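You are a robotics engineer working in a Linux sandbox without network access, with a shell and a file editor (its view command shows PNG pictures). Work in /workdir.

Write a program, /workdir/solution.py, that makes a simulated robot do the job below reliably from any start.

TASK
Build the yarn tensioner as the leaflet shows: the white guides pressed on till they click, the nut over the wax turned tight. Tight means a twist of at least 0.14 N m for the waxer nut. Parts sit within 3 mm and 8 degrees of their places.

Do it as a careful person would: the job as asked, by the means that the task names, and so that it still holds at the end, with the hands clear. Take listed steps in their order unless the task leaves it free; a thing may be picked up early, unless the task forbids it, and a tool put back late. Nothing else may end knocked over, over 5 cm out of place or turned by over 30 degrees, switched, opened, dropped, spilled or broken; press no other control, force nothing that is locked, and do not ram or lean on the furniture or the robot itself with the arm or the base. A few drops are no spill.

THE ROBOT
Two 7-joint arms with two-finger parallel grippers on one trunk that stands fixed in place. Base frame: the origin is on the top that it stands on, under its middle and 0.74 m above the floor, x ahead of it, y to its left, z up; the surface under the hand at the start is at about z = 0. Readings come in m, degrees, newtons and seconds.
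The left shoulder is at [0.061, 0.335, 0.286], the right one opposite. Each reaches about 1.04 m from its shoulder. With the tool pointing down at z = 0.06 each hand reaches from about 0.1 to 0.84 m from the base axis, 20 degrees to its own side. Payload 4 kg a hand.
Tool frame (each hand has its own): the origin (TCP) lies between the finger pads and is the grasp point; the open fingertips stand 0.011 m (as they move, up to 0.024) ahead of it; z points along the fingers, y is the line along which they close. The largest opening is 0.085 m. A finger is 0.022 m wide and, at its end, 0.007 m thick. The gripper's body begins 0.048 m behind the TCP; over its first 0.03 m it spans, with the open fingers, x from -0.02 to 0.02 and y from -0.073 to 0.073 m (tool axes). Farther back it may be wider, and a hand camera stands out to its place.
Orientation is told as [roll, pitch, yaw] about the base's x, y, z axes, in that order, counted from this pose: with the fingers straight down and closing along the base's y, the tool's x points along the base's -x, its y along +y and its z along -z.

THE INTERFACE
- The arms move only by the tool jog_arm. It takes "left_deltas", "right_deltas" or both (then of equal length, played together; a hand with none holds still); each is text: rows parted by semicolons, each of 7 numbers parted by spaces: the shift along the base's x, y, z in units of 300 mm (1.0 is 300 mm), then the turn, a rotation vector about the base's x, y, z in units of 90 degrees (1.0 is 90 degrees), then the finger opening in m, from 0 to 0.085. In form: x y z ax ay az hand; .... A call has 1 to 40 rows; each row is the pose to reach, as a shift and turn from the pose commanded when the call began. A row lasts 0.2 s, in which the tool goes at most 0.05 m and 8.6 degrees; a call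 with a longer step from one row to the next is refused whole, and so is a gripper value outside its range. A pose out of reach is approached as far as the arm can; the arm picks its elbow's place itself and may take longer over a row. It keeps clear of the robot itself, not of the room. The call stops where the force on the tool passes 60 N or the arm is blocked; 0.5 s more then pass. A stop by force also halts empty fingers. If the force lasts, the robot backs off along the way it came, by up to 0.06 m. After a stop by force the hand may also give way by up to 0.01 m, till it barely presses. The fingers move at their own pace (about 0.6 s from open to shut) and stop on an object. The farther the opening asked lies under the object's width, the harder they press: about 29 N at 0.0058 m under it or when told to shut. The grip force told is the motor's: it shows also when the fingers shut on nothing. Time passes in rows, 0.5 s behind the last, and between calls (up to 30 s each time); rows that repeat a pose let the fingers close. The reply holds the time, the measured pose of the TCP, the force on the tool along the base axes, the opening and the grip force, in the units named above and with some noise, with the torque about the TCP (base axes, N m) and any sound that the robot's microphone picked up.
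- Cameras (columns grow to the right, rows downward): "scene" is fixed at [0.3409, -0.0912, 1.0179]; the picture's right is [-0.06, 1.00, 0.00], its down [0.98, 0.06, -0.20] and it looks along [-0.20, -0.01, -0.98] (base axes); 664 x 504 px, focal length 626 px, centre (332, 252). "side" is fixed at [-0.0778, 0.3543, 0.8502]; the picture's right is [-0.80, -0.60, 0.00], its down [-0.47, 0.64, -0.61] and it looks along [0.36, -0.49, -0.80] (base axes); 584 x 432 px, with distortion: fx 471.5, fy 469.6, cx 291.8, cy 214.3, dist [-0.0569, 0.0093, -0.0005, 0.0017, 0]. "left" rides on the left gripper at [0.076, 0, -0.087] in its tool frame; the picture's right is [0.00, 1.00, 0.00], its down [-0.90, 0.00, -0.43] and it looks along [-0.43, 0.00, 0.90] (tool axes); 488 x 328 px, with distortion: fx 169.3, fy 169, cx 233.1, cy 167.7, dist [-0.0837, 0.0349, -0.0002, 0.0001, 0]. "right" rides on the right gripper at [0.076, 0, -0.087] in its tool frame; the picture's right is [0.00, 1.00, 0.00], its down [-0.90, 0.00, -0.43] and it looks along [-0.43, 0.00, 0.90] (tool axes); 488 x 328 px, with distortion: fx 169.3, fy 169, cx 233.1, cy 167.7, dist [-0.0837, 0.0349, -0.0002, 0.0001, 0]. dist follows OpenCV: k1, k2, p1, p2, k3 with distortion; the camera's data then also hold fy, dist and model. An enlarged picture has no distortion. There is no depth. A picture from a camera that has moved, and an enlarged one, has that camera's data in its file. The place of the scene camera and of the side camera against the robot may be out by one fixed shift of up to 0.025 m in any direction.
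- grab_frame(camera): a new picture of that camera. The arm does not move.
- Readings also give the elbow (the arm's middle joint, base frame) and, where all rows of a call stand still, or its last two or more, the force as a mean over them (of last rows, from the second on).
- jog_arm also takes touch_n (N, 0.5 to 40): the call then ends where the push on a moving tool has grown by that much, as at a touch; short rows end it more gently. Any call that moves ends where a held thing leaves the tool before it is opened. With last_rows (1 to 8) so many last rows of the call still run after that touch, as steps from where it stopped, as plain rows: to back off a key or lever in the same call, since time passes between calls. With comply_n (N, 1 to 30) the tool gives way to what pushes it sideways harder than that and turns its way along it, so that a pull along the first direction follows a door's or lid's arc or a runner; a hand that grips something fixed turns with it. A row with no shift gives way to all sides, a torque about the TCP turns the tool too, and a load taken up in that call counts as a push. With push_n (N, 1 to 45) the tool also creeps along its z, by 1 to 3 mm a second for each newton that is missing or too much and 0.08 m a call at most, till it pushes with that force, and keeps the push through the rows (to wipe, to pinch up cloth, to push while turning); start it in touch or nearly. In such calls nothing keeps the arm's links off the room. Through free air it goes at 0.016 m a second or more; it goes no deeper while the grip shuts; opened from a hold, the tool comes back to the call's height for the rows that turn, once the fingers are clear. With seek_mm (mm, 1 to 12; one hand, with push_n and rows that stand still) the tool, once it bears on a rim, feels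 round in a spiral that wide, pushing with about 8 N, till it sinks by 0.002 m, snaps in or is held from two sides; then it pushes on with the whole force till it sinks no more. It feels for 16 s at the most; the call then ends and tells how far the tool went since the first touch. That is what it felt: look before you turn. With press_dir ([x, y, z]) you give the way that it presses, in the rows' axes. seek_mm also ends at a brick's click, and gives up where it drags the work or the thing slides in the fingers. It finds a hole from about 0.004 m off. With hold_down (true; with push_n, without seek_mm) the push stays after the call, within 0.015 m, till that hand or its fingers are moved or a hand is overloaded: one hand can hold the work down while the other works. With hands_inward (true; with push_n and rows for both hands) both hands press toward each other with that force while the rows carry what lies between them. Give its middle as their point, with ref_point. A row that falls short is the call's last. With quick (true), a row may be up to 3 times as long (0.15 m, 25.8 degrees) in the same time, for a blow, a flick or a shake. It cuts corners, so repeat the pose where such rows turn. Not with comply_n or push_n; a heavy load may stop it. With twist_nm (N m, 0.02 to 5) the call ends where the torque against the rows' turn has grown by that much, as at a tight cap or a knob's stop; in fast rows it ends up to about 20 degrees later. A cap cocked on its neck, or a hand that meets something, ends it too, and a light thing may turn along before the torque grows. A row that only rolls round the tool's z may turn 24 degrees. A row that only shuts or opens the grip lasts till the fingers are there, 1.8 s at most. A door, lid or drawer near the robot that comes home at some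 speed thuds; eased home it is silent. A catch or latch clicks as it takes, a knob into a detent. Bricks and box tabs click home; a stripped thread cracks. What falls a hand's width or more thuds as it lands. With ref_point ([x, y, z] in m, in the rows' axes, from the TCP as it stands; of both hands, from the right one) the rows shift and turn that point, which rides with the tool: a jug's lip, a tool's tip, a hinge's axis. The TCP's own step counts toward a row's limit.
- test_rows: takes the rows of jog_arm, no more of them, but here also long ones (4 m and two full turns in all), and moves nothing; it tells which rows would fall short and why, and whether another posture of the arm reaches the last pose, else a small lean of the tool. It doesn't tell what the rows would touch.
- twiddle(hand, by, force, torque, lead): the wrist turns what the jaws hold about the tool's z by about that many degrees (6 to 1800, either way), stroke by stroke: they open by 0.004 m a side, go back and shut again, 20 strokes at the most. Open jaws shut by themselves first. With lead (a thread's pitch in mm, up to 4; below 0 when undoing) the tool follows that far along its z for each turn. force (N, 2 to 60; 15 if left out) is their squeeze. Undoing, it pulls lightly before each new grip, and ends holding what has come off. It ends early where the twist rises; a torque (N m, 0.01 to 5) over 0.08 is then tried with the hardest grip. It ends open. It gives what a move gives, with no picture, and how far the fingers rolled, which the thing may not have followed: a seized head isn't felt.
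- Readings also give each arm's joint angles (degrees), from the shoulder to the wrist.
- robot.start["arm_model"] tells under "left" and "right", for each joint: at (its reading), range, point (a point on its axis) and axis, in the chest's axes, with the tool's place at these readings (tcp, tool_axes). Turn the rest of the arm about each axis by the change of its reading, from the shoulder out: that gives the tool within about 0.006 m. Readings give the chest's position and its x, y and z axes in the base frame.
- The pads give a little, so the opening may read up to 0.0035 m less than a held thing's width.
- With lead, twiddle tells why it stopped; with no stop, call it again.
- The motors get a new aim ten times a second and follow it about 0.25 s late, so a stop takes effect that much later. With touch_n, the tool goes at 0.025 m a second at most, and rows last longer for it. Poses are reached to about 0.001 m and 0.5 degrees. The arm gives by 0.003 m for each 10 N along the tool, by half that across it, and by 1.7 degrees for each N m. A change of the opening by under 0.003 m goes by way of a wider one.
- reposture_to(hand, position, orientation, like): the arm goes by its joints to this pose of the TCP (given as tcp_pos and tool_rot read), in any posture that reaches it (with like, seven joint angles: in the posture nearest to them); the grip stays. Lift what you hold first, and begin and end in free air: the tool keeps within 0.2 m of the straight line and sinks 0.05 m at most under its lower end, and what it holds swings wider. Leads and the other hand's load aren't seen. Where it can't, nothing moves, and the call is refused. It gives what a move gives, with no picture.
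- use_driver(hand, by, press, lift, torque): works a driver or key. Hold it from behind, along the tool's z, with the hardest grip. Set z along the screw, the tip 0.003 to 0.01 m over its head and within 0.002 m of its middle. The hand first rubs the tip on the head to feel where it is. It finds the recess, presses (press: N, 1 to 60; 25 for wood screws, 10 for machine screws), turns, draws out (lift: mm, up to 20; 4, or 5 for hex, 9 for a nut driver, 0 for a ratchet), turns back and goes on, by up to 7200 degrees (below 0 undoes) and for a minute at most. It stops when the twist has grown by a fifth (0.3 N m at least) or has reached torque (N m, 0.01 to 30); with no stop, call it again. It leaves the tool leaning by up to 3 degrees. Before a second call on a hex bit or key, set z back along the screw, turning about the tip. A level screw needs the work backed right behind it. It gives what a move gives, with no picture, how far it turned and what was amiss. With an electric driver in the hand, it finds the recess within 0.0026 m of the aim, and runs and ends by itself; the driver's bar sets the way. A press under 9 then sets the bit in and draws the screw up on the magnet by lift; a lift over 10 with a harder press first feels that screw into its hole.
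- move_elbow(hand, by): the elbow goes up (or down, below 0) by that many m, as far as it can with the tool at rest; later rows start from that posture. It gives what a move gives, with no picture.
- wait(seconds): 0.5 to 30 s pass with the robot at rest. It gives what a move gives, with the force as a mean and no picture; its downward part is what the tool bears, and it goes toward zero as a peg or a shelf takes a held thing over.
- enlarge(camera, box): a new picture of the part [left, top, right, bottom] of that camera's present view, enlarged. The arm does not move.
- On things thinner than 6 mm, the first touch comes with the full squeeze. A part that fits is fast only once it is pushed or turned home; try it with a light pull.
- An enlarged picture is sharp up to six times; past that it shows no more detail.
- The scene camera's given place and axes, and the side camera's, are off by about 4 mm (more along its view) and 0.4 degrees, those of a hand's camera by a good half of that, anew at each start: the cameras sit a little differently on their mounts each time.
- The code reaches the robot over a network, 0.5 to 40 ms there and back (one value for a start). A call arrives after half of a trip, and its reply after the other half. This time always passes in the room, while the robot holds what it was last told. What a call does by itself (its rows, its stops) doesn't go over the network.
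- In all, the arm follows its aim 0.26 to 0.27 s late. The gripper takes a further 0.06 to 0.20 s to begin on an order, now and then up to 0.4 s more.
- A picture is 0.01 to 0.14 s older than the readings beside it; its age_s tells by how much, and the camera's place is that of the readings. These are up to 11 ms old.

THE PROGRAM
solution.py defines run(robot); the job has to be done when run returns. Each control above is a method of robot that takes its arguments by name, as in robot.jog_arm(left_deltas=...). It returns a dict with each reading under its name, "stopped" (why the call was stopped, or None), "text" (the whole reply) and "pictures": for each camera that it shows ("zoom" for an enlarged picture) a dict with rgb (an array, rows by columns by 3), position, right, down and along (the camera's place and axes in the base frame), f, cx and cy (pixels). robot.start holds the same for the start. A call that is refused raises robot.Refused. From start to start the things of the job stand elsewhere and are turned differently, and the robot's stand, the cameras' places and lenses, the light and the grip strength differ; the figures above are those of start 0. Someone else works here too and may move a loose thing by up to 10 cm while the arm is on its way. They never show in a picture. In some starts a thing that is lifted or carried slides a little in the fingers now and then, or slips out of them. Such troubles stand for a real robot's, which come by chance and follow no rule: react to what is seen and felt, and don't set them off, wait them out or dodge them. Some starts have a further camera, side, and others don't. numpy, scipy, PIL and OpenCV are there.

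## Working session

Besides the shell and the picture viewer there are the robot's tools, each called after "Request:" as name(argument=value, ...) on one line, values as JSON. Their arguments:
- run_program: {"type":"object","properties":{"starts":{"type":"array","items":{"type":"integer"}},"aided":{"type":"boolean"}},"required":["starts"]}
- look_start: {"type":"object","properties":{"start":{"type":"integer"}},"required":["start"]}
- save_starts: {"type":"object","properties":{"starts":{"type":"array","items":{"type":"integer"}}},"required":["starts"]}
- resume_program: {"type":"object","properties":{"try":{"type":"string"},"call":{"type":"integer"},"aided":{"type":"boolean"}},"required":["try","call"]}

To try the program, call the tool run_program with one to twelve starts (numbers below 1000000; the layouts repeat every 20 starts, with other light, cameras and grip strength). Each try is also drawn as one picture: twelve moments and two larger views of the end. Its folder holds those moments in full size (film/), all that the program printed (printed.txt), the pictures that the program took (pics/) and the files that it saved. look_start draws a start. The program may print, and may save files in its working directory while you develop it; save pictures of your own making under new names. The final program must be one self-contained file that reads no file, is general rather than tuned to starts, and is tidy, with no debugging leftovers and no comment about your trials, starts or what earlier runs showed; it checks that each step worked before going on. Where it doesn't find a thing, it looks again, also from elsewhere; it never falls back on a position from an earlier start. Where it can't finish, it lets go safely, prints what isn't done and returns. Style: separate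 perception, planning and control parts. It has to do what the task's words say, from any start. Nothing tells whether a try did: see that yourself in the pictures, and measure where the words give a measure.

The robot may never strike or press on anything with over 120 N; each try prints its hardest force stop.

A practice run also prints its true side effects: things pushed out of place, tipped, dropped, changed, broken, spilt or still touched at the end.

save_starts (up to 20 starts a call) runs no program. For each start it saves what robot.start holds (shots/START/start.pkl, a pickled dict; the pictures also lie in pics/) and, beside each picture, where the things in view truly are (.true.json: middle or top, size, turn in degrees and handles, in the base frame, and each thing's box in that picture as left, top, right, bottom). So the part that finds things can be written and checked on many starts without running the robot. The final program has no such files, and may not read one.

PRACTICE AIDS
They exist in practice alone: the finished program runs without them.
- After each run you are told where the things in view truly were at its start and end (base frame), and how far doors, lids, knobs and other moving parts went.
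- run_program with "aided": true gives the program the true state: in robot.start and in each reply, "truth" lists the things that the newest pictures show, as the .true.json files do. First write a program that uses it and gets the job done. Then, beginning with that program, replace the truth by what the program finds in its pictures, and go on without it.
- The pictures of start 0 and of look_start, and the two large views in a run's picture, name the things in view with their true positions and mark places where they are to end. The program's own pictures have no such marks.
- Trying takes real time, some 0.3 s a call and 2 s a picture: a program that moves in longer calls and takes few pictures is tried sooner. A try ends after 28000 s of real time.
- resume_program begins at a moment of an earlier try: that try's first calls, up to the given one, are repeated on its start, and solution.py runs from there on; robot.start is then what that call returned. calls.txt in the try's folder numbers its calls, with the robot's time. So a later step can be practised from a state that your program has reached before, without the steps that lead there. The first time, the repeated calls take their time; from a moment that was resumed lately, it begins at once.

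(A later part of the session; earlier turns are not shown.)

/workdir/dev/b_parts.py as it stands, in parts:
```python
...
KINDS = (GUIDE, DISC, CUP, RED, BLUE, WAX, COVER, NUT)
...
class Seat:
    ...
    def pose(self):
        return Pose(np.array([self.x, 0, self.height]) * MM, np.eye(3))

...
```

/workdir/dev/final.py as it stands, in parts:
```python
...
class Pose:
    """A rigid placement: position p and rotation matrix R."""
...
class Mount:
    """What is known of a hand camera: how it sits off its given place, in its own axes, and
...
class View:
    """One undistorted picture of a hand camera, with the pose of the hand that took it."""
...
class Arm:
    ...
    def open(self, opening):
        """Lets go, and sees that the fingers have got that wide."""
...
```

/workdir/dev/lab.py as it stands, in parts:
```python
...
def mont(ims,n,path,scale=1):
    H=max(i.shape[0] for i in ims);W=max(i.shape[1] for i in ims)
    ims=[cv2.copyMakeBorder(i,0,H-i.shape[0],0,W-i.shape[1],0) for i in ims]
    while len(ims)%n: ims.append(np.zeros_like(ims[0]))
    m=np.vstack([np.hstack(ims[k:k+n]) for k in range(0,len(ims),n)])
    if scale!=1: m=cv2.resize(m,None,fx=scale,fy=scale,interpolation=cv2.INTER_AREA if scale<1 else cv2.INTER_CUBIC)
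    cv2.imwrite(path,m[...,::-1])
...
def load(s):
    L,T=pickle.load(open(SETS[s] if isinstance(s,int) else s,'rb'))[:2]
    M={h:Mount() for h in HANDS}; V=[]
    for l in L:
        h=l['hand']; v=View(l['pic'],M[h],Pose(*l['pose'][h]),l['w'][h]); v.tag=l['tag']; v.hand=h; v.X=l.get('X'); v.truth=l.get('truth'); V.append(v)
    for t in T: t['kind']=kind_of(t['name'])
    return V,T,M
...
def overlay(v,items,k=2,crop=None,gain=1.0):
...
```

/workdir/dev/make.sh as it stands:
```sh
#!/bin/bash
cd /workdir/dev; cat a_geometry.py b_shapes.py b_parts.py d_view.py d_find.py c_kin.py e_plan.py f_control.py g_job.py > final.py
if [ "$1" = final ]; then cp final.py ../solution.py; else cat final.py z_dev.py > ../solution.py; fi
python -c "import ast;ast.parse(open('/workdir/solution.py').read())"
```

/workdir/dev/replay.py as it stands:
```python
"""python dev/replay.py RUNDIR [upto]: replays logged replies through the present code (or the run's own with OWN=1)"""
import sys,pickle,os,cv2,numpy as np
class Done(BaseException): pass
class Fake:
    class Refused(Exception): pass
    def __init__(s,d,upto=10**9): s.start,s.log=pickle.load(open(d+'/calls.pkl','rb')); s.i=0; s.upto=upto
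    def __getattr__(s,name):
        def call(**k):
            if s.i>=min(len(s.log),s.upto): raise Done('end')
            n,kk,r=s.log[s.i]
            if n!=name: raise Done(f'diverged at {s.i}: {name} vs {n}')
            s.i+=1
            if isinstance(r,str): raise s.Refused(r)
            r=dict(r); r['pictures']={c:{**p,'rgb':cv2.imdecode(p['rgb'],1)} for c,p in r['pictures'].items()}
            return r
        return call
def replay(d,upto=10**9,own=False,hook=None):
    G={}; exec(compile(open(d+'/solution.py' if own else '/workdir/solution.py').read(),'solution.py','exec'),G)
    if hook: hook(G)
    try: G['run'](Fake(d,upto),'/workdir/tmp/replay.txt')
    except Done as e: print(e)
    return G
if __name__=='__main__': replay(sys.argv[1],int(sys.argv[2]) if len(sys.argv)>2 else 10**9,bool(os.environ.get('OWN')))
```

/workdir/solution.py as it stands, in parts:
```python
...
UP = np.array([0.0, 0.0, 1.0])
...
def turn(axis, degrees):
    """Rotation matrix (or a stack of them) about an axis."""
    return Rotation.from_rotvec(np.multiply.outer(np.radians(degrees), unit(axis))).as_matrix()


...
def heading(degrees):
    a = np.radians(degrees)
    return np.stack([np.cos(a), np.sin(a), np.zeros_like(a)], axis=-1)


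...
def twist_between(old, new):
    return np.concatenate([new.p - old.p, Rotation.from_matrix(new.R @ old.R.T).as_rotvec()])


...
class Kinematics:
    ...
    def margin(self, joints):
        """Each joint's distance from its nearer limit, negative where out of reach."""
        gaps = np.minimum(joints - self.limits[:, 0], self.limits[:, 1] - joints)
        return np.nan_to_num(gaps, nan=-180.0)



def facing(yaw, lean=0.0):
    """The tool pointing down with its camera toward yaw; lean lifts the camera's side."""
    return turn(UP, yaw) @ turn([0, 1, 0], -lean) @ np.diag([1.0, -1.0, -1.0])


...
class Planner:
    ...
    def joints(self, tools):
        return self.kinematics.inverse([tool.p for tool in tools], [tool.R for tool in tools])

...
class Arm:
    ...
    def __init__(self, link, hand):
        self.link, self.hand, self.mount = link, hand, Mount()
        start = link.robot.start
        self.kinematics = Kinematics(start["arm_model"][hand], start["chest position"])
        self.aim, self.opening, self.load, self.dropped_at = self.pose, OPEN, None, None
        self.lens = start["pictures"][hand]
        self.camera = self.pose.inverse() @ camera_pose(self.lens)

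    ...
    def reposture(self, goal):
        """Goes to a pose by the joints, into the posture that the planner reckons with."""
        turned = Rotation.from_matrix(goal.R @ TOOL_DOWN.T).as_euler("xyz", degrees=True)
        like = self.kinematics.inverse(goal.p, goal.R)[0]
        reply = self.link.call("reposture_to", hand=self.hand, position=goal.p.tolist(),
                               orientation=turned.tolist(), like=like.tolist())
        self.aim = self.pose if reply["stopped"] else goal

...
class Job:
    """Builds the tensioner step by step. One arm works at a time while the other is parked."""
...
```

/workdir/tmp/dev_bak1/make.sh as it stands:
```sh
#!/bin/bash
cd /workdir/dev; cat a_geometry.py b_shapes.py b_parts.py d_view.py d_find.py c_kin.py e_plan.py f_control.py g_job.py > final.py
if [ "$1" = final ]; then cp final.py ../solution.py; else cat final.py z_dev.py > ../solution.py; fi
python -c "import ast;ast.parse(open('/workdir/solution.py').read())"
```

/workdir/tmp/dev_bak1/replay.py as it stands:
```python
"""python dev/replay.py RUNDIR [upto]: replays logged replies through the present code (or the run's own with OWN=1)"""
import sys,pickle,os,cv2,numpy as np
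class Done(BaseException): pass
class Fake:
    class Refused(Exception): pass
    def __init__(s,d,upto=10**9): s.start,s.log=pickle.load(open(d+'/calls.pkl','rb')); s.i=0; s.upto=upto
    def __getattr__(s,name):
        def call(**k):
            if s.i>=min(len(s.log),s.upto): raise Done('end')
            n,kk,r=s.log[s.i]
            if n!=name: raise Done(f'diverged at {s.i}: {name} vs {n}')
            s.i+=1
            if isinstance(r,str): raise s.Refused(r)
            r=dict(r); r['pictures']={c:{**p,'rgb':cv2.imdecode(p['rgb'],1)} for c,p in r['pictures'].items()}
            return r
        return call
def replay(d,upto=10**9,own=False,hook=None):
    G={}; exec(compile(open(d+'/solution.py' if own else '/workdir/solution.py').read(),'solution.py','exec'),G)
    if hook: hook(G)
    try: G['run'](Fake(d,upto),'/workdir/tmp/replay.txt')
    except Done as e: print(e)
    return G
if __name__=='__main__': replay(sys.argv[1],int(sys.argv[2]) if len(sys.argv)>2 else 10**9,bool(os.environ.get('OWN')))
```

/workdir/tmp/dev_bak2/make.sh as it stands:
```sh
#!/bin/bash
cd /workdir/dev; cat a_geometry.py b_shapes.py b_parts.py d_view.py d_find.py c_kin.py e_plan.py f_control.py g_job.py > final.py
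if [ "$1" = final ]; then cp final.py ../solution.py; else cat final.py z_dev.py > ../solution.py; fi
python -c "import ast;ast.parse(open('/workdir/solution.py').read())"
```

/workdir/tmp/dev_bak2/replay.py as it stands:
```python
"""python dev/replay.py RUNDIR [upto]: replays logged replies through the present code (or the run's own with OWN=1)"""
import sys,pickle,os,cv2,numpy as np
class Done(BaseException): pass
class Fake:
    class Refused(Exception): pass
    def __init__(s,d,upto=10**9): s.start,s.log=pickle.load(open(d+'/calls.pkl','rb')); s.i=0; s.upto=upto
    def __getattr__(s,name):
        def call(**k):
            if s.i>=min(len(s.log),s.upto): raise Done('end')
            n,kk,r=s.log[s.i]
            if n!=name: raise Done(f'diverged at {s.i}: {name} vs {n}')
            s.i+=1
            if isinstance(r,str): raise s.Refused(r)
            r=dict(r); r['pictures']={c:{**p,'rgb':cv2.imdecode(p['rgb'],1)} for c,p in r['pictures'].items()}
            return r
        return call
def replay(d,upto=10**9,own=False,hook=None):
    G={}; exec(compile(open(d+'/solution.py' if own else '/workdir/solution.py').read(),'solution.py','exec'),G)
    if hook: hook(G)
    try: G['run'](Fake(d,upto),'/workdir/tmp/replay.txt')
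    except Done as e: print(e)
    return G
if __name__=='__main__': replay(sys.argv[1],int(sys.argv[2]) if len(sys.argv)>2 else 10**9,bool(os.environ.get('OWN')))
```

```bash
cd /workdir; sed -n 26,90p runs/011_start22/log.txt | cut -c1-260; echo; grep -v "^\(left\|right\|chest\|time\|c$\)" runs/011_start31/log.txt | sed -n '44,110p' | cut -c1-330
```

```text
 104.3 #68   > fill  the porcelain guide on the pin by the outer post
 104.3 #68    > look_closely  [ 411.1 -195.7   21.4]
 140.5 #72    = look_closely porcelain guide<[ 411.5 -196.7   20.7] z[0. 0. 1.] x0.0>c0.73 (4s)
 140.5 #72    = plan_fitting T(left p0 g<[ 0.   0.  16.9] z[ 0.  0. -1.] x-0.0> o34 goal<[ 304.5 -195.9   57.7] z[ 0.  0. -1.] x-142.9> c0.7) 
 140.5 #72    > pick  T(left p0 g<[ 0.   0.  16.9] z[ 0.  0. -1.] x-0.0> o34 goal<[ 304.5 -195.9   57.7] z[ 0.  0. -1.] x-142.9> c0.7)
 148.6 #75     = fit_again <[ 411.8 -196.7   20.9] z[0. 0. 1.] x-0.0> 
 151.2 #78        . jog_arm {'touch_n': 4} [ 411.6 -196.    38. ] F [-0.4, 1.0, 0.9] M [-0.02, 0.02, 0.04] R [0.0, 0.0, -179.9]  w 0.0344 0.0   
 155.4 #79    > lift 
 155.4 #80        . jog_arm {'touch_n': 8} [ 411.6 -197.1   48.9] F [0.1, -0.1, 0.0] M [-0.02, 0.02, -0.01] R [0.1, 0.0, -179.9]  w 0.0174 26.8   
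 158.1 #82     = fit_held porcelain guide<[ 0.3  1.2 17.5] z[ 0.01 -0.   -1.  ] x0.1>c0.68 
 158.1 #82    > thread  the porcelain guide on the pin by the outer post
 163.4 #84     = fit_bed fit<[231.7 -98.7   2.4] z[-0. -0.  1.] x127.3>s0.73 e0.75 
 165.1 #86     = fit_held porcelain guide<[-6.2  1.6 20.4] z[ 0.33 -0.   -0.94] x0.1>c0.40 
 165.1 #87     = fit_bed fit<[231.7 -98.9   2.8] z[-0. -0.  1.] x127.1>s0.71 e1.73 
 165.1 #87     > lower  the porcelain guide on the pin by the outer post <[ 306.2 -196.2   62.2] z[-0.26 -0.2  -0.94] x-142.8> 0.0000
 168.4 #89         . jog_arm {'touch_n': 5} [ 305.9 -195.6   71.4] F [-0.6, 0.0, -0.4] M [0.0, -0.02, -0.01] R [0.0, 19.3, 37.1]  w 0.0174 26.5   
 171.2 #89     = lower True 
 171.2 #89    > press_home  the porcelain guide on the pin by the outer post 0
 171.2 #90        . jog_arm {'touch_n': 9} [ 304.7 -198.6   59. ] F [-3.3, -3.1, 5.5] M [-0.06, 0.19, -0.01] R [-0.2, 19.8, 36.9]  w 0.0174 27.1   
 176.7 #93        . jog_arm {'touch_n': 14} [ 305.7 -198.5   59. ] F [-2.5, -2.4, 6.5] M [-0.09, 0.13, 0.0] R [-0.3, 19.7, 36.9]  w 0.0174 26.9   
 179.4 #96        . jog_arm {'touch_n': 20} [ 306.2 -198.6   59. ] F [-1.5, -3.8, 5.4] M [-0.09, 0.08, 0.0] R [-0.4, 19.7, 36.9]  w 0.0174 27.2   
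 182.1 #99        . jog_arm {'touch_n': 1.8} [ 306.1 -198.8   58.9] F [-0.8, -0.8, 0.1] M [-0.06, 0.03, -0.02] R [-0.4, 19.7, 36.9]  w 0.0174 26.7 stopped in row 2 (left hand): the force on the tool changed by as much as was asked; the commanded pose now li  
 184.3 #100    = is_held_down True 
 188.0 #102   > check  the porcelain guide on the pin by the outer post
 191.7 #106    = fit_bed fit<[230.9 -99.    2.9] z[-0. -0.  1.] x127.1>s0.65 e1.08 
 191.7 #106    = find_on_post None 
 194.4 #109    = fit_bed fit<[231.7 -99.    3. ] z[-0. -0.  1.] x127.1>s0.70 e1.28 
 194.4 #109    = find_on_post None 
 194.4 #109   > search  [ 304.6 -195.8   40.8]
 203.3 #115    = find_parts  (3s)
 203.3 #115      loose 
              porcelain guide<[ 263.4 -451.2    5.4] z[ 0.11 -0.99  0.  ] x95.8>c0.72 
              steel disc<[395.5 -29.3   8.3] z[0. 0. 1.] x-0.0>c0.71 
              brass cup<[378.1 189.4  15.8] z[-0. -0.  1.] x-0.0>c0.70 
              wax cover<[ 230.6 -493.4    7.6] z[-0. -0.  1.] x-0.0>c0.68 
              steel disc<[253.3 369.1   6.6] z[-0.  0.  1.] x0.0>c0.68 
              red weight<[429.8  50.8  11.1] z[-0. -0.  1.] x-0.0>c0.67 
              wax roll<[ 236.2 -305.9   20.3] z[ 0. -0.  1.] x0.0>c0.67 
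              waxer nut<[ 383.3 -346.3   19.4] z[ 0. -0.  1.] x0.0>c0.65 
              brass cup<[304.1 189.6  16.4] z[ 0. -0.  1.] x0.0>c0.62 
              blue weight<[444.2 217.3  13.5] z[-0.94  0.34 -0.  ] x160.4>c0.52 
              porcelain guide<[ 207.2 -173.2   12.1] z[0.99 0.16 0.  ] x-170.6>c0.53 
   doubt ['[ 517.7 -264.4   10.4]']
 203.3 #115   > look_closely  [ 207.2 -173.2   12.1]
 227.5 #124   = look_closely porcelain guide<[ 207.2 -174.    11.5] z[0.99 0.17 0.  ] x-170.7>c0.65 (13s)
 227.5 #124   = plan_fitting T(left p60 g<[18.9  0.   9.5] z[-0.87 -0.   -0.5 ] x-180.0> o25 goal<[ 322.2 -188.6   50.5] z[-0.8  -0.32 -0.5 ] x-157.9> c5.4) (3s)
 227.5 #124   > pick  T(left p60 g<[18.9  0.   9.5] z[-0.87 -0.   -0.5 ] x-180.0> o25 goal<[ 322.2 -188.6   50.5] z[-0.8  -0.32 -0.5 ] x-157.9> c5.4)
 246.9 #126    = fit_again <[ 208.4 -174.    11.4] z[0.99 0.17 0.  ] x-170.6> 
 249.5 #129       . jog_arm {'touch_n': 4} [ 217.7 -172.1   32. ] F [-0.5, -0.3, -0.7] M [0.04, 0.03, -0.01] R [0.1, -29.7, -170.5]  w 0.0257 0.1   
 253.5 #130   > lift 
 253.5 #131       . jog_arm {'touch_n': 8} [ 216.1 -171.5   45.2] F [1.4, 0.1, -0.4] M [0.01, -0.01, -0.01] R [0.1, -29.7, -170.5]  w 0.0181 26.5   
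 256.2 #133    = fit_held porcelain guide<[ 2.2  1.  22.5] z[ 0.87  0.01 -0.5 ] x179.8>c0.70 
 256.2 #133   > thread  the porcelain guide on the pin by the outer post
 264.4 #136    = fit_bed fit<[233.5 -98.5   1.6] z[-0.  0.  1.] x127.2>s0.68 e0.59 
 266.1 #138    = fit_held porcelain guide<[ 1.6  0.8 19.7] z[0.99 0.01 0.13] x2.4>c0.41 
 266.1 #139    = fit_bed fit<[233.4 -98.3   1.4] z[-0. -0.  1.] x127.2>s0.71 e1.16 
 266.1 #139    > lower  the porcelain guide on the pin by the outer post <[ 324.6 -188.3   35.5] z[-0.92 -0.36  0.13] x17.2> 0.0000
 266.1 #140        . jog_arm {} [ 326.8 -193.6   81.1] F [-1.0, -0.2, -0.3] M [0.03, -0.04, 0.03] R [-0.7, 63.5, 20.8]  w 0.0176 26.9 stopped in row 2 (left hand): the arm was blocked; the commanded pose is now the measured one  
 268.0 #140     ! lower the left arm did not get where it was sent
 268.0 #140    ! thread the left arm did not get where it was sent
 268.0 #140   > recover 
 268.0 #141       . jog_arm {'touch_n': 1.8} [ 327.3 -193.5   86.5] F [0.8, -0.1, -1.0] M [0.01, -0.01, 0.02] R [-0.9, 63.5, 20.6]  w 0.0176 27.2   
 270.6 #141    = is_held_down False 
 270.6 #141    > put_aside 
 272.2 #142     > set_down  [<[300.    0.   17.6] z[0. 0. 1.] x0.0> <[ 400.  -125.    17.6] z[0. 0. 1.] x0.0>]

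 164.3 #89        . jog_arm {'touch_n': 9} [ 326.  -147.4   52.3] F [-1.5, -0.8, -0.2] M [-0.02, 0.01, 0.01] R [-0.1, 0.2, 59.6]  w 0.0174 18.8 stopped in row 11 (left hand): the force on the tool changed by as much as was asked; the commanded pose now l snap 
 172.2 #93    > check  the porcelain guide on the pin by the outer post
 175.5 #97     = fit_bed fit<[329.  -25.5  -1.8] z[-0. -0.  1.] x89.4>s0.55 e1.15 
 175.5 #97     = find_on_post porcelain guide<[ 327.5 -146.8   36.7] z[-0.  0.  1.] x89.4>c0.63 
 175.5 #97    = check porcelain guide<[ 327.5 -146.8   36.7] z[-0.  0.  1.] x89.4>c0.63 
 175.5 #97   > fill  the porcelain guide on the pin by the waxer
 175.5 #97    > look_closely  [ 143.1 -338.6   15.5]
 192.3 #103   = look_closely porcelain guide<[ 144.2 -337.8   16.9] z[-0. -0.  1.] x-0.0>c0.47 (4s)
 192.3 #103   = plan_fitting T(left p12 g<[ 4.8  1.3 16.2] z[-0.2  -0.05 -0.98] x15.0> o34 goal<[330.2 101.5  52.5] z[-0.   -0.21 -0.98] x89.4> c1.8) 
 192.3 #103   > pick  T(left p12 g<[ 4.8  1.3 16.2] z[-0.2  -0.05 -0.98] x15.0> o34 goal<[330.2 101.5  52.5] z[-0.   -0.21 -0.98] x89.4> c1.8)
 198.4 #105    = fit_again <[ 143.9 -337.9   16.9] z[ 0. -0.  1.] x0.0> 
 199.8 #107       . jog_arm {} [ 156.8 -337.1   87.8] F [0.4, 0.1, 0.0] M [-0.03, -0.02, 0.0] R [0.0, -11.8, -165.0]  w 0.0346 0.0   arm can: row 1 (row 1: the arm would meet the robot's body; short by 0.013 m and 0.0 degrees)
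 200.6 #107    ! pick the left arm did not get where it was sent
 200.6 #107   > recover 
 201.7 #109       . jog_arm {} [ 156.7 -337.1   87.8] F [0.3, 0.2, 0.0] M [0.01, 0.02, -0.01] R [0.0, -11.8, -165.0]  w 0.0436 0.1   arm can: row 1 (row 1: the arm would meet the robot's body; short by 0.014 m and 0.0 degrees)
 202.5 #109   > search  [ 144.2 -337.8   16.9]
 215.9 #116    = find_parts  (5s)
 215.9 #116      loose 
              wax roll<[216.8 -17.6   6.9] z[0. 0. 1.] x-0.0>c0.67 
              steel disc<[361.1 419.1   2.8] z[-0. -0.  1.] x-0.0>c0.64 
              brass cup<[370.6 185.3  11.5] z[-0. -0.  1.] x-0.0>c0.62 
              waxer nut<[ 152.1 -190.7    5.4] z[-0.  0.  1.] x-0.0>c0.61 
              steel disc<[106.2 -24.8   1.9] z[ 0. -0.  1.] x0.0>c0.60 
              blue weight<[450.9 -26.9   9. ] z[-0.  0.  1.] x0.0>c0.58 
              wax cover<[ 313.7 -170.4   19.9] z[-0.01 -0.99  0.15] x89.1>c0.51 
              red weight<[495.9 193.4   5.5] z[-0.  0.  1.] x0.0>c0.49 
              brass cup<[417.1  92.1   1.9] z[-0. -0.  1.] x-0.0>c0.44 
              porcelain guide<[ 143.1 -344.8   18.8] z[0.08 0.52 0.85] x-95.1>c0.31 
   doubt ['[ 279.7 -218.1   19.7]', '[ 189.9 -362.8   21.7]', '[ 326.1 -279.8   20.4]']
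 215.9 #116   > look_closely  [ 143.1 -344.8   18.8]
 235.1 #122   = look_closely porcelain guide<[ 144.2 -337.9   19.6] z[ 0. -0.  1.] x0.0>c0.44 (4s)
 235.1 #122   = plan_fitting T(left p12 g<[ 4.8 -1.3 16.2] z[-0.2   0.05 -0.98] x-15.0> o34 goal<[330.2 101.5  52.5] z[-0.   -0.21 -0.98] x89.4> c1.8) 
 235.1 #122   > pick  T(left p12 g<[ 4.8 -1.3 16.2] z[-0.2   0.05 -0.98] x-15.0> o34 goal<[330.2 101.5  52.5] z[-0.   -0.21 -0.98] x89.4> c1.8)
 251.9 #125    = fit_again <[ 145.2 -337.8   18.1] z[ 0. -0.  1.] x0.0> 
 253.3 #127       . jog_arm {} [ 154.3 -339.    70.3] F [-0.6, -0.5, 0.8] M [0.05, 0.03, -0.01] R [0.0, -12.0, 165.1]  w 0.0339 0.1   arm can: row 2 (row 2: the arm would meet the robot's body; short by 0.006 m and 0.0 degrees)
 254.3 #128       . jog_arm {'touch_n': 4} [ 154.5 -339.1   70.8] F [-0.5, 0.3, 0.8] M [-0.01, 0.01, 0.01] R [0.0, -12.0, 165.1]  w 0.0339 0.1   arm can: row 1 (row 1: the arm would meet the robot's body; short by 0.004 m and 0.0 degrees)
 256.0 #129    ! pick the left fingers did not get the porcelain guide
 256.0 #129   > recover 
 256.9 #131       . jog_arm {} [ 153.9 -339.3   86.3] F [0.0, 0.4, -0.3] M [0.04, -0.01, -0.01] R [-0.1, -12.1, 165.1]  w 0.0192 0.0   arm can: row 2 (row 2: the arm would meet the robot's body; short by 0.013 m and 0.0 degrees)
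 259.8 #131   > search  [ 144.2 -337.9   19.6]
 275.2 #139    = find_parts  
 275.2 #139      loose 
              wax roll<[216.8 -17.6   6.9] z[0. 0. 1.] x-0.0>c0.67 
              steel disc<[361.1 419.1   2.8] z[-0. -0.  1.] x-0.0>c0.64 
              brass cup<[370.6 185.3  11.5] z[-0. -0.  1.] x-0.0>c0.62 
              waxer nut<[ 152.1 -190.7    5.4] z[-0.  0.  1.] x-0.0>c0.61 
              steel disc<[106.2 -24.8   1.9] z[ 0. -0.  1.] x0.0>c0.60 
              blue weight<[450.9 -26.9   9. ] z[-0.  0.  1.] x0.0>c0.58 
              wax cover<[ 313.7 -170.4   19.9] z[-0.01 -0.99  0.15] x89.1>c0.51 
              red weight<[495.9 193.4   5.5] z[-0.  0.  1.] x0.0>c0.49 
              brass cup<[417.1  92.1   1.9] z[-0. -0.  1.] x-0.0>c0.44 
   doubt ['[ 138.1 -336.2   20. ]', '[ 306.  -129.6   26.6]', '[ 214.9 -290.7   13.6]', '[  70.2 -445.8   15.5]']
 275.2 #139   > look_closely  [ 138.1 -336.2   20. ]
 287.7 #143   = look_closely porcelain guide<[ 144.3 -337.8   17.2] z[ 0. -0.  1.] x0.0>c0.45 
 287.7 #143   = plan_fitting T(left p12 g<[ 4.8 -1.3 16.2] z[-0.2   0.05 -0.98] x-15.0> o34 goal<[330.2 101.5  52.5] z[-0.   -0.21 -0.98] x89.4> c3.9) 
 287.7 #143   > pick  T(left p12 g<[ 4.8 -1.3 16.2] z[-0.2   0.05 -0.98] x-15.0> o34 goal<[330.2 101.5  52.5] z[-0.   -0.21 -0.98] x89.4> c3.9)
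 294.0 #145    = fit_again <[ 144.4 -337.9   17.2] z[ 0. -0.  1.] x0.0> 
 295.5 #147       . jog_arm {} [ 155.1 -338.9   71.6] F [1.2, -1.0, 0.6] M [-0.02, 0.01, 0.02] R [-0.1, -12.1, 165.1]  w 0.034 0.2   arm can: row 2 (row 2: the arm would meet the robot's body; short by 0.009 m and 0.0 degrees)
 296.4 #147    ! pick the left arm did not get where it was sent
 296.4 #147   > recover 
 297.6 #149       . jog_arm {} [ 154.8 -338.9   75.9] F [-1.1, -0.4, -0.9] M [0.0, 0.0, -0.01] R [-0.1, -12.1, 165.1]  w 0.0434 0.1   arm can: row 1 (row 1: the arm would meet the robot's body; short by 0.011 m and 0.0 degrees)
 298.3 #149   > search  [ 144.3 -337.8   17.2]
 311.3 #156    = find_parts  (4s)
 311.3 #156      loose 
              wax roll<[216.8 -17.6   6.9] z[0. 0. 1.] x-0.0>c0.67 
              steel disc<[361.1 419.1   2.8] z[-0. -0.  1.] x-0.0>c0.64 
              brass cup<[370.6 185.3  11.5] z[-0. -0.  1.] x-0.0>c0.62 
```

```bash
cd /workdir; cat > tmp/t38.py <<'E'
"""collects all fit_held calls of runs into tmp/held_NN.pkl"""
import sys; sys.path.insert(0,'dev'); from replay import *
def collect(d):
    out=[]
    def hook(G):
        f=G['fit_held']
        def g(load,view):
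            r=f(load,view); sc=G['_J'][0].scene
            out.append(dict(call=len(G['_LOG']),kind=load.kind.name,prior=(load.pose.p,load.pose.R),res=(r.pose.p,r.pose.R),cred=r.credibility,tool=(view.tool.p,view.tool.R),err=view.mount.error,bench=view.mount.bench,w=G['_J'][0].arm.width,hand=G['_J'][0].arm.hand,pic=G['_LOG'][-1][2]['pictures']['zoom'],bed=(sc.bed.p,sc.bed.R),built=len(sc.built)))
            return r
        G['fit_held']=g
        G['find_parts0']=G['find_parts']
    replay('runs/'+d,own=True,hook=hook); pickle.dump(out,open(f'tmp/held_{d}.pkl','wb')); print(d,len(out))
for d in sys.argv[1:]: collect(d)
E
sed -i "s#'/workdir/tmp/replay.txt'#os.environ.get('RLOG','/workdir/tmp/replay.txt')#" dev/replay.py
(OMP_NUM_THREADS=1 RLOG=/tmp/r1.txt python tmp/t38.py 011_start22 011_start20 011_start27 011_start31 > tmp/o1.txt 2>&1 &  OMP_NUM_THREADS=1 RLOG=/tmp/r2.txt python tmp/t38.py 011_start36 011_start37 011_start29 011_start38 > tmp/o2.txt 2>&1 &) ; grep -h "fit_held" runs/011_start*/log.txt | awk '{print $NF}' | sed 's/.*>c//' | sort -n | awk '{a[int($1*20)]++} END{for(k=0;k<20;k++) if(a[k]) printf "%.2f:%d ",k/20,a[k]}'; echo; grep "fit_held" runs/011_start*/log.txt | awk -F'>c' '$2<0.56' | cut -c10-140
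```

```text
0.25:1 0.40:5 0.45:4 0.55:3 0.60:17 0.65:51 0.70:85 0.75:48 0.80:5 
start20/log.txt: 983.0 #465    = fit_held waxer nut<[-3.7 -0.1 24. ] z[ 0.06 -0.   -1.  ] x-59.9>c0.40 
start22/log.txt: 165.1 #86     = fit_held porcelain guide<[-6.2  1.6 20.4] z[ 0.33 -0.   -0.94] x0.1>c0.40 
start22/log.txt: 266.1 #138    = fit_held porcelain guide<[ 1.6  0.8 19.7] z[0.99 0.01 0.13] x2.4>c0.41 
start29/log.txt: 160.6 #85     = fit_held porcelain guide<[ 6.   0.9 20.9] z[-0.35  0.   -0.94] x16.0>c0.40 
start29/log.txt: 591.9 #278    = fit_held porcelain guide<[ 0.8 -0.1 16.2] z[ 0. -0. -1.] x45.2>c0.55 
start29/log.txt: 901.5 #389    = fit_held porcelain guide<[-1.2 -0.6 24.1] z[ 0.67  0.01 -0.75] x180.0>c0.46 
start30/log.txt: 226.0 #121    = fit_held porcelain guide<[-0.3 -0.3 18. ] z[ 0.03 -0.   -1.  ] x0.2>c0.47 
start31/log.txt: 153.9 #81     = fit_held porcelain guide<[-0.2 -0.5 17. ] z[ 0.01  0.01 -1.  ] x-75.1>c0.49 
start36/log.txt: 164.0 #85     = fit_held porcelain guide<[ 3.6 -0.1 25.9] z[-0.44  0.01 -0.9 ] x-32.7>c0.40 
start37/log.txt: 193.8 #90     = fit_held porcelain guide<[ 2.8  1.4 18.6] z[ 1.   -0.    0.09] x0.1>c0.29 
start37/log.txt: 405.9 #179    = fit_held porcelain guide<[-6.  -0.6 17.7] z[-0.16 -0.   -0.99] x-60.5>c0.46 
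```

```bash
cd /workdir; sleep 420; cat tmp/o1.txt tmp/o2.txt | grep -v Trouble
```

```text
(no output)
```

```bash
cd /workdir; grep -v "^\(left\|right\|chest\|time\|c$\)" runs/011_start26/log.txt | awk '/> fill  the red/{f=1} f' | cut -c1-250 | head -48; ls tmp/held*; grep -v "^\(left\|right\|chest\|time\|c$\)" runs/011_start22/log.txt | awk '/> fill  the blue/{f=1} /> fill  the wax roll/{f=0} f' | grep -v "^        *[a-z]*.*<\[.*>c0... $" | cut -c1-250 | head -70
```

```text
 500.1 #273  > fill  the red weight on the outer post
 500.1 #273   > look_closely  [ 478.6 -134.2    4.8]
 508.1 #277   = look_closely red weight<[ 479.6 -132.9    7.6] z[-0.  0.  1.] x0.0>c0.62 
 508.1 #277   = plan_fitting T(left p0 g<[ 0.   0.  22.2] z[ 0.  0. -1.] x-30.0> o38 goal<[ 237.4 -202.5   64.5] z[-0. -0. -1.] x-149.6> c2.2) 
 508.1 #277   > pick  T(left p0 g<[ 0.   0.  22.2] z[ 0.  0. -1.] x-30.0> o38 goal<[ 237.4 -202.5   64.5] z[-0. -0. -1.] x-149.6> c2.2)
 514.5 #279    = fit_again <[ 479.5 -133.     7.4] z[0. 0. 1.] x-0.0> 
 517.1 #282       . jog_arm {'touch_n': 4} [ 479.9 -133.8   29.8] F [-1.2, -0.1, 0.7] M [0.04, 0.02, -0.04] R [0.2, -0.2, 150.1]  w 0.0381 0.1   
 520.8 #283   > lift 
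 520.8 #284       . jog_arm {'touch_n': 8} [ 479.  -132.9   41.1] F [-0.6, 0.1, -0.1] M [-0.04, -0.01, -0.01] R [0.2, -0.1, 150.1]  w 0.0211 31.5   
 523.4 #286    = fit_held red weight<[-1.2 -0.9 23.9] z[-0.01 -0.   -1.  ] x-29.9>c0.67 
 523.4 #286   > thread  the red weight on the outer post
 523.4 #287       . jog_arm {} [ 326.2 -193.9  117.1] F [-1.2, -0.7, -0.3] M [0.06, -0.18, 0.04] R [-0.1, 0.0, 93.8]  w 0.0133 0.0 stopped in row 9 (left hand): the held thing left the tool; the commanded pose is now the measured one  
 526.1 #287    ! thread the red weight has left the left fingers
 526.1 #287   > recover 
 528.6 #289   > search  [ 326.2 -193.9  117.1]
 538.1 #296    = find_parts  
 538.1 #296      loose 
              wax cover<[ 356.9 -467.2   13.3] z[-0. -0.  1.] x-0.0>c0.72 
              wax roll<[ 334.4 -373.5   16.9] z[ 0. -0.  1.] x-0.0>c0.70 
              waxer nut<[429.5 -91.8   5.3] z[ 0. -0.  1.] x0.0>c0.65 
              blue weight<[381.4 314.9  11.3] z[-0.  0.  1.] x0.0>c0.66 
              red weight<[ 333.8 -195.5    9.9] z[ 0.65 -0.75  0.11] x131.1>c0.46 
   doubt []
 538.1 #296   > look_closely  [ 333.8 -195.5    9.9]
 560.6 #305   = look_closely red weight<[ 333.3 -194.6   10.5] z[-0.62  0.78 -0.  ] x128.3>c0.55 (6s)
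 560.6 #305   = plan_fitting None (5s)
 560.6 #305   > relay  red weight<[ 333.3 -194.6   10.5] z[-0.62  0.78 -0.  ] x128.3>c0.55 the red weight on the outer post
 560.6 #305    = plan_relay None (247s)
 560.6 #305    ! relay no hand can take it where it lies
 560.6 #305   > recover 
 592.9 #307   > look_closely  [ 333.3 -194.6   10.5]
 609.1 #315   = look_closely red weight<[ 333.4 -194.5   10.3] z[-0.62  0.78  0.  ] x-51.5>c0.52 (8s)
 609.1 #315   = plan_fitting None (5s)
 609.1 #315   > relay  red weight<[ 333.4 -194.5   10.3] z[-0.62  0.78  0.  ] x-51.5>c0.52 the red weight on the outer post
 609.1 #315    = plan_relay None (274s)
 609.1 #315    ! relay no hand can take it where it lies
 609.1 #315   > recover 
 641.4 #317   > look_closely  [ 333.4 -194.5   10.3]
 657.3 #325   = look_closely red weight<[ 333.4 -194.6   10.5] z[-0.62  0.79 -0.  ] x128.2>c0.52 (7s)
 657.3 #325   = plan_fitting None (5s)
 657.3 #325   > relay  red weight<[ 333.4 -194.6   10.5] z[-0.62  0.79 -0.  ] x128.2>c0.52 the red weight on the outer post
 657.3 #325    = plan_relay None (222s)
 657.3 #325    ! relay no hand can take it where it lies
 657.3 #325   > recover 
 689.6 #327   > look_closely  [ 333.4 -194.6   10.5]
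 707.8 #336   = look_closely red weight<[ 333.3 -194.5   10.6] z[-0.62  0.78  0.  ] x-53.2>c0.53 (8s)
 707.8 #336   = plan_fitting None (6s)
 707.8 #336   > relay  red weight<[ 333.3 -194.5   10.6] z[-0.62  0.78  0.  ] x-53.2>c0.53 the red weight on the outer post
tmp/held_011_start22.pkl
tmp/held_011_start36.pkl
 883.8 #452  > fill  the blue weight on the middle post
 883.8 #452   > look_closely  [444.2 217.3  13.5]
 904.4 #460   = look_closely blue weight<[443.9 218.9  12.2] z[ 0.93 -0.38  0.  ] x157.9>c0.68 (8s)
 904.4 #460   = plan_fitting T(right p120 g<[ 16.8   0.  -15.9] z[-0.87 -0.    0.5 ] x0.0> o38 goal<[246.7 -92.5  65. ] z[-0.86 -0.11 -0.5 ] x6.9> c5.3) (9s)
 904.4 #460   > pick  T(right p120 g<[ 16.8   0.  -15.9] z[-0.87 -0.    0.5 ] x0.0> o38 goal<[246.7 -92.5  65. ] z[-0.86 -0.11 -0.5 ] x6.9> c5.3)
 927.5 #463    = fit_again <[442.5 219.4  12.1] z[ 0.93 -0.38  0.  ] x157.9> 
 930.1 #466       . jog_arm {'touch_n': 4} [427.1 224.8  28.7] F [0.5, 0.1, -0.3] M [-0.04, 0.0, 0.03] R [0.2, 30.2, 158.1]  w 0.0385 0.1   
 934.3 #467   > lift 
 934.3 #468       . jog_arm {'touch_n': 8} [427.5 225.5  40.3] F [-0.4, -0.3, -0.3] M [-0.02, 0.0, -0.01] R [0.2, 30.2, 158.1]  w 0.022 25.9   
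 937.0 #470    = fit_held blue weight<[ 6.1 -0.  22.2] z[ 0.86 -0.    0.51] x0.3>c0.76 
 937.0 #470   > thread  the blue weight on the middle post
 937.0 #470    ! thread it cannot go to its seat as it is held
 937.0 #470   > recover 
 937.0 #471       . jog_arm {'touch_n': 1.8} [426.9 225.7  84.1] F [0.0, 0.1, -1.6] M [0.01, 0.03, -0.05] R [0.2, 30.2, 158.1]  w 0.022 26.3   
 939.7 #471    = is_held_down False 
 939.7 #471    > put_aside 
 941.4 #472     > set_down  [<[400.    0.   11.3] z[0. 0. 1.] x0.0> <[400.   75.   11.3] z[0. 0. 1.] x0.0>]
 951.9 #476         . jog_arm {'touch_n': 2.5} [412.1 -11.2  29. ] F [0.4, 0.7, -1.5] M [-0.01, 0.0, 0.03] R [-0.1, 30.6, -45.3]  w 0.0217 26.2 stopped in row 16 (right hand): the force on the tool changed by as much as was asked; the commanded pose 
 961.2 #480   > look_closely  [400.4   0.5  13. ]
 982.5 #491   = look_closely blue weight<[400.7   2.6  12.2] z[ 0.72 -0.69  0.  ] x136.1>c0.69 (6s)
 982.5 #491   = plan_fitting T(left p120 g<[ 16.8  -0.  -15.9] z[-0.87  0.    0.5 ] x-0.0> o38 goal<[246.7 -92.5  65. ] z[-0.86 -0.11 -0.5 ] x6.9> c5.3) (16s)
 982.5 #491   > pick  T(left p120 g<[ 16.8  -0.  -15.9] z[-0.87  0.    0.5 ] x-0.0> o38 goal<[246.7 -92.5  65. ] z[-0.86 -0.11 -0.5 ] x6.9> c5.3)
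1009.6 #493       posture right (np.float64(0.08760651118158327), np.float64(40.37820146014028)) [-34.6 -18.2  24.6  95.4   7.7 101.2 -15.2] [[-74.98 -14.99  -0.    94.54   0.02 100.44   0.01]]
1015.3 #495    = fit_again <[400.3   1.8  12.2] z[ 0.72 -0.69  0.  ] x136.1> 
1017.9 #498       . jog_arm {'touch_n': 4} [388.   14.   29.3] F [0.4, -0.3, -0.3] M [0.0, 0.01, -0.01] R [0.1, 29.8, 136.0]  w 0.0383 0.0   
1021.7 #499   > lift 
1021.7 #500       . jog_arm {'touch_n': 8} [388.3  14.7  40.7] F [0.3, 0.6, 0.0] M [-0.02, 0.0, 0.03] R [0.1, 29.8, 136.0]  w 0.0217 26.4   
1024.4 #502    = fit_held blue weight<[ 7.4  0.8 22.7] z[0.87 0.   0.5 ] x0.2>c0.72 
1024.4 #502   > thread  the blue weight on the middle post
1024.4 #502    ! thread it cannot go to its seat as it is held
1024.4 #502   > recover 
1024.4 #503       . jog_arm {'touch_n': 1.8} [388.2  14.5  83.4] F [-0.1, -0.4, 0.3] M [0.0, 0.03, 0.01] R [0.1, 29.8, 136.0]  w 0.0217 26.7   
1027.0 #503    = is_held_down False 
1027.0 #503    > put_aside 
1028.8 #504     > set_down  [<[400.    0.   11.3] z[0. 0. 1.] x0.0> <[325.    0.   11.3] z[0. 0. 1.] x0.0>]
1037.2 #508         . jog_arm {'touch_n': 2.5} [412.4  13.6  28.4] F [-0.4, -0.7, -0.3] M [0.02, -0.04, 0.0] R [0.0, 29.9, 45.1]  w 0.0207 24.4 stopped in row 15 (left hand): the force on the tool changed by as much as was asked; the commanded pose n
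1046.0 #512   > look_closely  [399.3   1.6  12.4]
1065.2 #522   = look_closely blue weight<[399.5  -6.5  12.4] z[0.71 0.71 0.  ] x-135.0>c0.63 (6s)
1065.2 #522   = plan_fitting T(right p120 g<[ 16.8  -0.  -15.9] z[-0.87  0.    0.5 ] x-0.0> o38 goal<[246.7 -92.5  65. ] z[-0.86 -0.11 -0.5 ] x6.9> c5.3) (23s)
1065.2 #522   > pick  T(right p120 g<[ 16.8  -0.  -15.9] z[-0.87  0.    0.5 ] x-0.0> o38 goal<[246.7 -92.5  65. ] z[-0.86 -0.11 -0.5 ] x6.9> c5.3)
1100.6 #524       posture left (np.float64(0.09742081588922642), np.float64(42.995307626636624)) [-32.9 -19.   25.7  95.8   8.1 101.1 -15.9] [[-75.9  -15.26  -0.    95.11  -0.31 100.07   0.94]]
1106.3 #526    = fit_again <[398.3  -6.   12.5] z[0.71 0.71 0.  ] x-135.0> 
1109.0 #529       . jog_arm {'touch_n': 4} [386.8 -17.6  28.3] F [-0.1, 0.5, -0.2] M [0.01, 0.03, 0.0] R [0.0, 30.1, -135.0]  w 0.0374 0.0   
1113.2 #530   > lift 
1113.2 #531       . jog_arm {'touch_n': 8} [387.2 -17.5  40.3] F [0.8, 0.5, 0.1] M [-0.03, 0.04, 0.0] R [0.0, 30.1, -135.0]  w 0.0219 26.5   
1115.8 #533    = fit_held blue weight<[ 6.4 -0.1 21.7] z[ 0.86 -0.    0.51] x0.0>c0.79 
1115.8 #533   > thread  the blue weight on the middle post
1115.8 #533    ! thread it cannot go to its seat as it is held
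1115.8 #533   > recover 
1115.8 #534       . jog_arm {'touch_n': 1.8} [386.2 -17.1  83.7] F [-0.4, 0.4, -0.4] M [0.0, 0.01, 0.0] R [0.0, 30.1, -135.0]  w 0.0219 26.3   
1118.5 #534    = is_held_down False 
1118.5 #534    > put_aside 
1120.2 #535     > set_down  [<[375.    0.   11.3] z[0. 0. 1.] x0.0> <[300.   25.   11.3] z[0. 0. 1.] x0.0>]
1120.2 #535      ! set_down it cannot be set down as it is held
1120.2 #536        . jog_arm {'touch_n': 2.5} [386.8 -18.5  28.3] F [-0.6, -0.6, 0.1] M [-0.02, -0.03, -0.01] R [0.0, 30.2, -135.0]  w 0.0219 26.6 stopped in row 28 (right hand): the force on the tool changed by as much as was asked; the commanded po
1130.9 #538   > search  [386.8 -18.5  28.3]
1142.6 #545    = find_parts  
1142.6 #545      loose 
   doubt []
1142.6 #545   > look_closely  [398.6  -6.1  12.8]
1162.9 #554   = look_closely blue weight<[398.2  -5.9  12.1] z[-0.7  -0.71 -0.  ] x-134.6>c0.62 (9s)
1162.9 #554   = plan_fitting T(right p60 g<[16.8  0.  15.9] z[-0.87 -0.   -0.5 ] x0.0> o38 goal<[246.7 -92.5  65. ] z[-0.86 -0.11 -0.5 ] x6.9> c5.3) (10s)
1162.9 #554   > pick  T(right p60 g<[16.8  0.  15.9] z[-0.87 -0.   -0.5 ] x0.0> o38 goal<[246.7 -92.5  65. ] z[-0.86 -0.11 -0.5 ] x6.9> c5.3)
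1184.6 #556    = fit_again <[397.4  -6.9  12.4] z[-0.7  -0.71 -0.  ] x-134.7> 
1187.2 #559       . jog_arm {'touch_n': 4} [386.8 -19.1  29.4] F [-0.5, 0.2, 0.4] M [-0.02, -0.01, 0.0] R [0.2, 30.2, -134.7]  w 0.0383 0.0   
1191.2 #560   > lift 
1191.2 #561       . jog_arm {'touch_n': 8} [384.5 -20.   39.7] F [0.3, 1.0, -0.4] M [-0.03, 0.0, -0.04] R [0.2, 30.2, -134.7]  w 0.0222 27.0   
1193.9 #563    = fit_held blue weight<[ 6.  -0.3 22.7] z[-0.86  0.01 -0.52] x0.3>c0.77 
1193.9 #563   > thread  the blue weight on the middle post
1201.5 #566    = fit_bed fit<[232.9 -97.6   0.3] z[0. 0. 1.] x127.2>s0.70 e0.82 
```

```bash
cd /workdir; ls tmp/held*; cat > tmp/t39.py <<'E'
exec(open('dev/lab.py').read())
KIND={k.name:k for k in KINDS}
def held_items():
    for f in sorted(glob.glob('tmp/held_*.pkl')):
        for e in pickle.load(open(f,'rb')):
            m=Mount(); m.error=e['err']; m.bench=e['bench']; pic=dict(e['pic']); pic['rgb']=cv2.imdecode(pic['rgb'],1)
            e['view']=View(pic,m,Pose(*e['tool']),e['w']); e['k']=KIND[e['kind']]; e['run']=f[-6:-4]; yield e
if __name__=='__main__':
    ims=[]
    for e in held_items():
        if e['cred']<.5:
            v=e['view']; A=v.tool@Pose(*e['prior']); B=v.tool@Pose(*e['res']); print(e['run'],e['call'],e['kind'],e['cred'])
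            ims+=[cv2.resize(overlay(v,it,2,(A.p,.035)),(330,330)) for it in ([],[(e['k'].shape,A)])]
    mont(ims,4,'tmp/a.png')
E
python tmp/t39.py
```

```text
tmp/held_011_start22.pkl
tmp/held_011_start36.pkl
22 86 porcelain guide 0.3963065845494257
22 138 porcelain guide 0.4110030173340621
36 85 porcelain guide 0.40385366507307274
```

View /workdir/tmp/a.png

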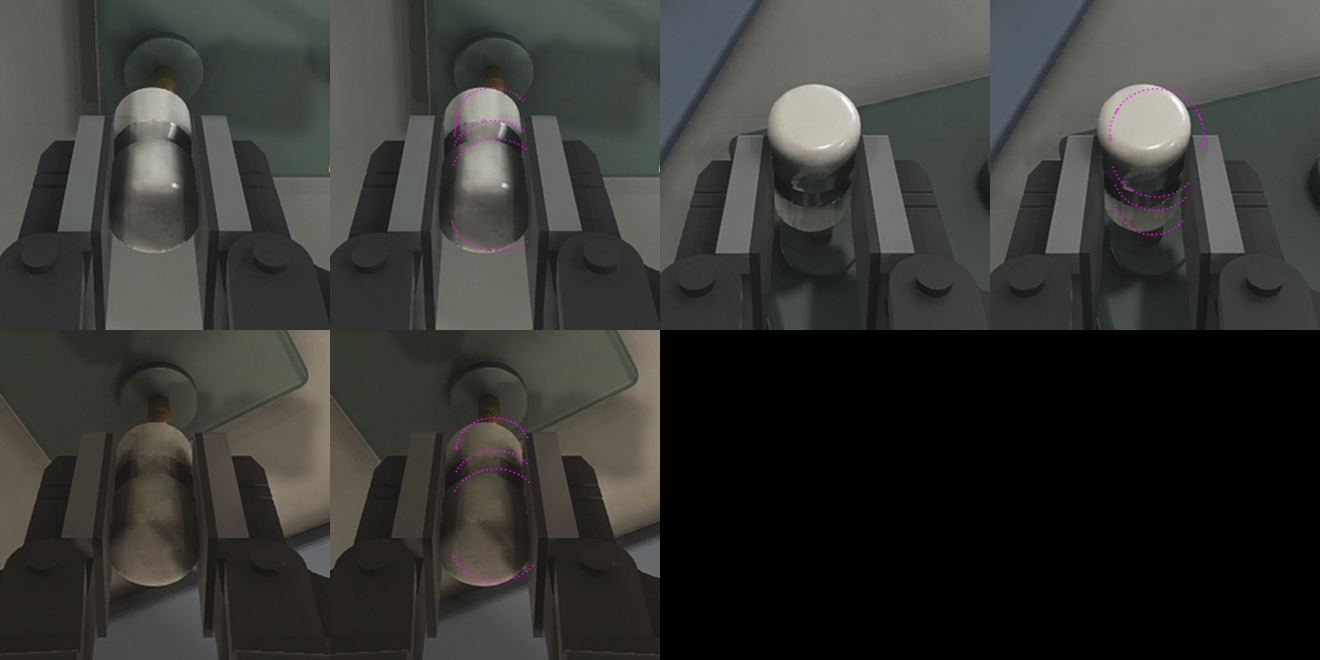

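```bash
cd /workdir; cat > dev/ex7.py <<'E'


import pickle, re
def run(robot):
    job = Job(robot); out = []
    for hand, arm in job.arms.items():
        arm.reposture(job.planners[hand].park)
    shown = 0
    for hand, arm in job.arms.items():
        side = np.sign(arm.kinematics.shoulder[1])
        for name, centre, bearings in (("mast", [0, 0], (0, 45 * side, 90 * side, -45 * side)),
                                       ("own", arm.kinematics.shoulder[:2], (0, -45 * side, -90 * side, -120 * side)),
                                       ("other", arm.kinematics.shoulder[:2] * [1, -1], (0, 45 * side, 80 * side))):
            if hand == "right" and name != "own": continue
            for bearing in bearings:
                arm.reposture(Pose(np.array([0.25, 0.08 * side, 0.25]), facing(0)))
                b = heading(bearing); c = np.array([*centre, 0.0])
                for z, rel, lean in product((0.03, 0.1), (0, 45, 90, 135, 180, 225, 270, 315), (0, 15, 30, -15)):
                    R = turn(np.cross(UP, b), lean) @ facing(bearing + rel)
                    poses = [Pose(c + b * d + UP * z, R) for d in np.arange(0.19, 0.045, -0.004)]
                    q = job.planners[hand].joints(poses)
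                    if not np.all(arm.kinematics.margin(q[:8]) > 3): continue
                    rows = ";".join(" ".join(f"{v:.5f}" for v in (*twist_between(arm.aim, p) / np.repeat([0.3, np.pi / 2], 3), 0.04)) for p in poses)
                    try: r = robot.test_rows(**{hand + "_deltas": rows}); text = r["text"]
                    except robot.Refused as e: text = "REFUSED " + str(e)
                    if shown < 3: print(name, bearing, z, rel, lean, text[:700]); shown += 1
                    out.append((hand, name, bearing, z, rel, lean, [(p.p, p.R) for p in poses], text))
        arm.reposture(job.planners[hand].park)
    pickle.dump((robot.start["arm_model"], robot.start["chest position"], out), open("probe.pkl", "wb")); print(len(out))
E
cd dev; ./make.sh final; cat ex7.py >> ../solution.py; cd ..
```

```text
(no output)
```

Request:
run_program(starts=[1])

```text
start 1: the program ran to its end; ended at 68 s after 486 calls; force stops 0; side effects: none; picture: runs/012_start1/film.png
truly, at the start (base frame, m): tensioner bed middle [0.345, -0.01, 0.032], turned -90.0 degrees; steel tension disc middle [0.334, 0.191, 0.014], turned 155.0 degrees; brass tension cup middle [0.48, 0.041, 0.005], turned -176.0 degrees; red tension weight middle [0.493, 0.358, 0.017], turned 132.0 degrees; steel tension disc middle [0.431, 0.438, 0.005], turned -65.0 degrees; brass tension cup middle [0.218, 0.028, 0.005], turned -76.0 degrees; blue tension weight middle [0.242, 0.43, 0.012], turned -30.0 degrees; wax roll middle [0.491, -0.101, 0.009], turned -176.0 degrees; wax cover middle [0.31, -0.209, 0.012], turned 27.0 degrees; porcelain yarn guide middle [0.154, -0.296, 0.018], turned -120.0 degrees; porcelain yarn guide middle [0.173, -0.401, 0.018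], turned 147.0 degrees; waxer nut middle [0.478, -0.325, 0.017], turned 43.0 degrees; disc board middle [0.379, 0.277, 0.005], turned -89.0 degrees; tensioner leaflet middle [0.645, -0.023, 0.133], turned -90.0 degrees; waxer parts board middle [0.389, -0.308, 0.005], turned -92.0 degrees
truly, at the end (base frame, m): tensioner bed middle [0.345, -0.01, 0.032], turned -90.0 degrees; steel tension disc middle [0.334, 0.191, 0.014], turned 155.0 degrees; brass tension cup middle [0.48, 0.041, 0.005], turned -176.0 degrees; red tension weight middle [0.493, 0.358, 0.017], turned 132.0 degrees; steel tension disc middle [0.431, 0.438, 0.005], turned -65.0 degrees; brass tension cup middle [0.218, 0.028, 0.005], turned -76.0 degrees; blue tension weight middle [0.242, 0.43, 0.012], turned -30.0 degrees; wax roll middle [0.491, -0.101, 0.009], turned -176.0 degrees; wax cover middle [0.31, -0.209, 0.012], turned 27.0 degrees; porcelain yarn guide middle [0.154, -0.296, 0.018], turned -120.0 degrees; porcelain yarn guide middle [0.173, -0.401, 0.018], turned 147.0 degrees; waxer nut middle [0.478, -0.325, 0.017], turned 43.0 degrees
mast 0 0.03 0 0 left hand would fall short: row 33, 34, 35, 36, 37 (row 33: the arm would meet the robot's body; short by 0.007 m and 0.0 degrees; no clear posture reaches the last pose from here; it does with the tool turned by [0.0, 15.0, 0.0] degrees about the base axes)
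mast 0 0.03 0 15 every row is in reach
mast 0 0.03 0 30 every row is in reach
467
```

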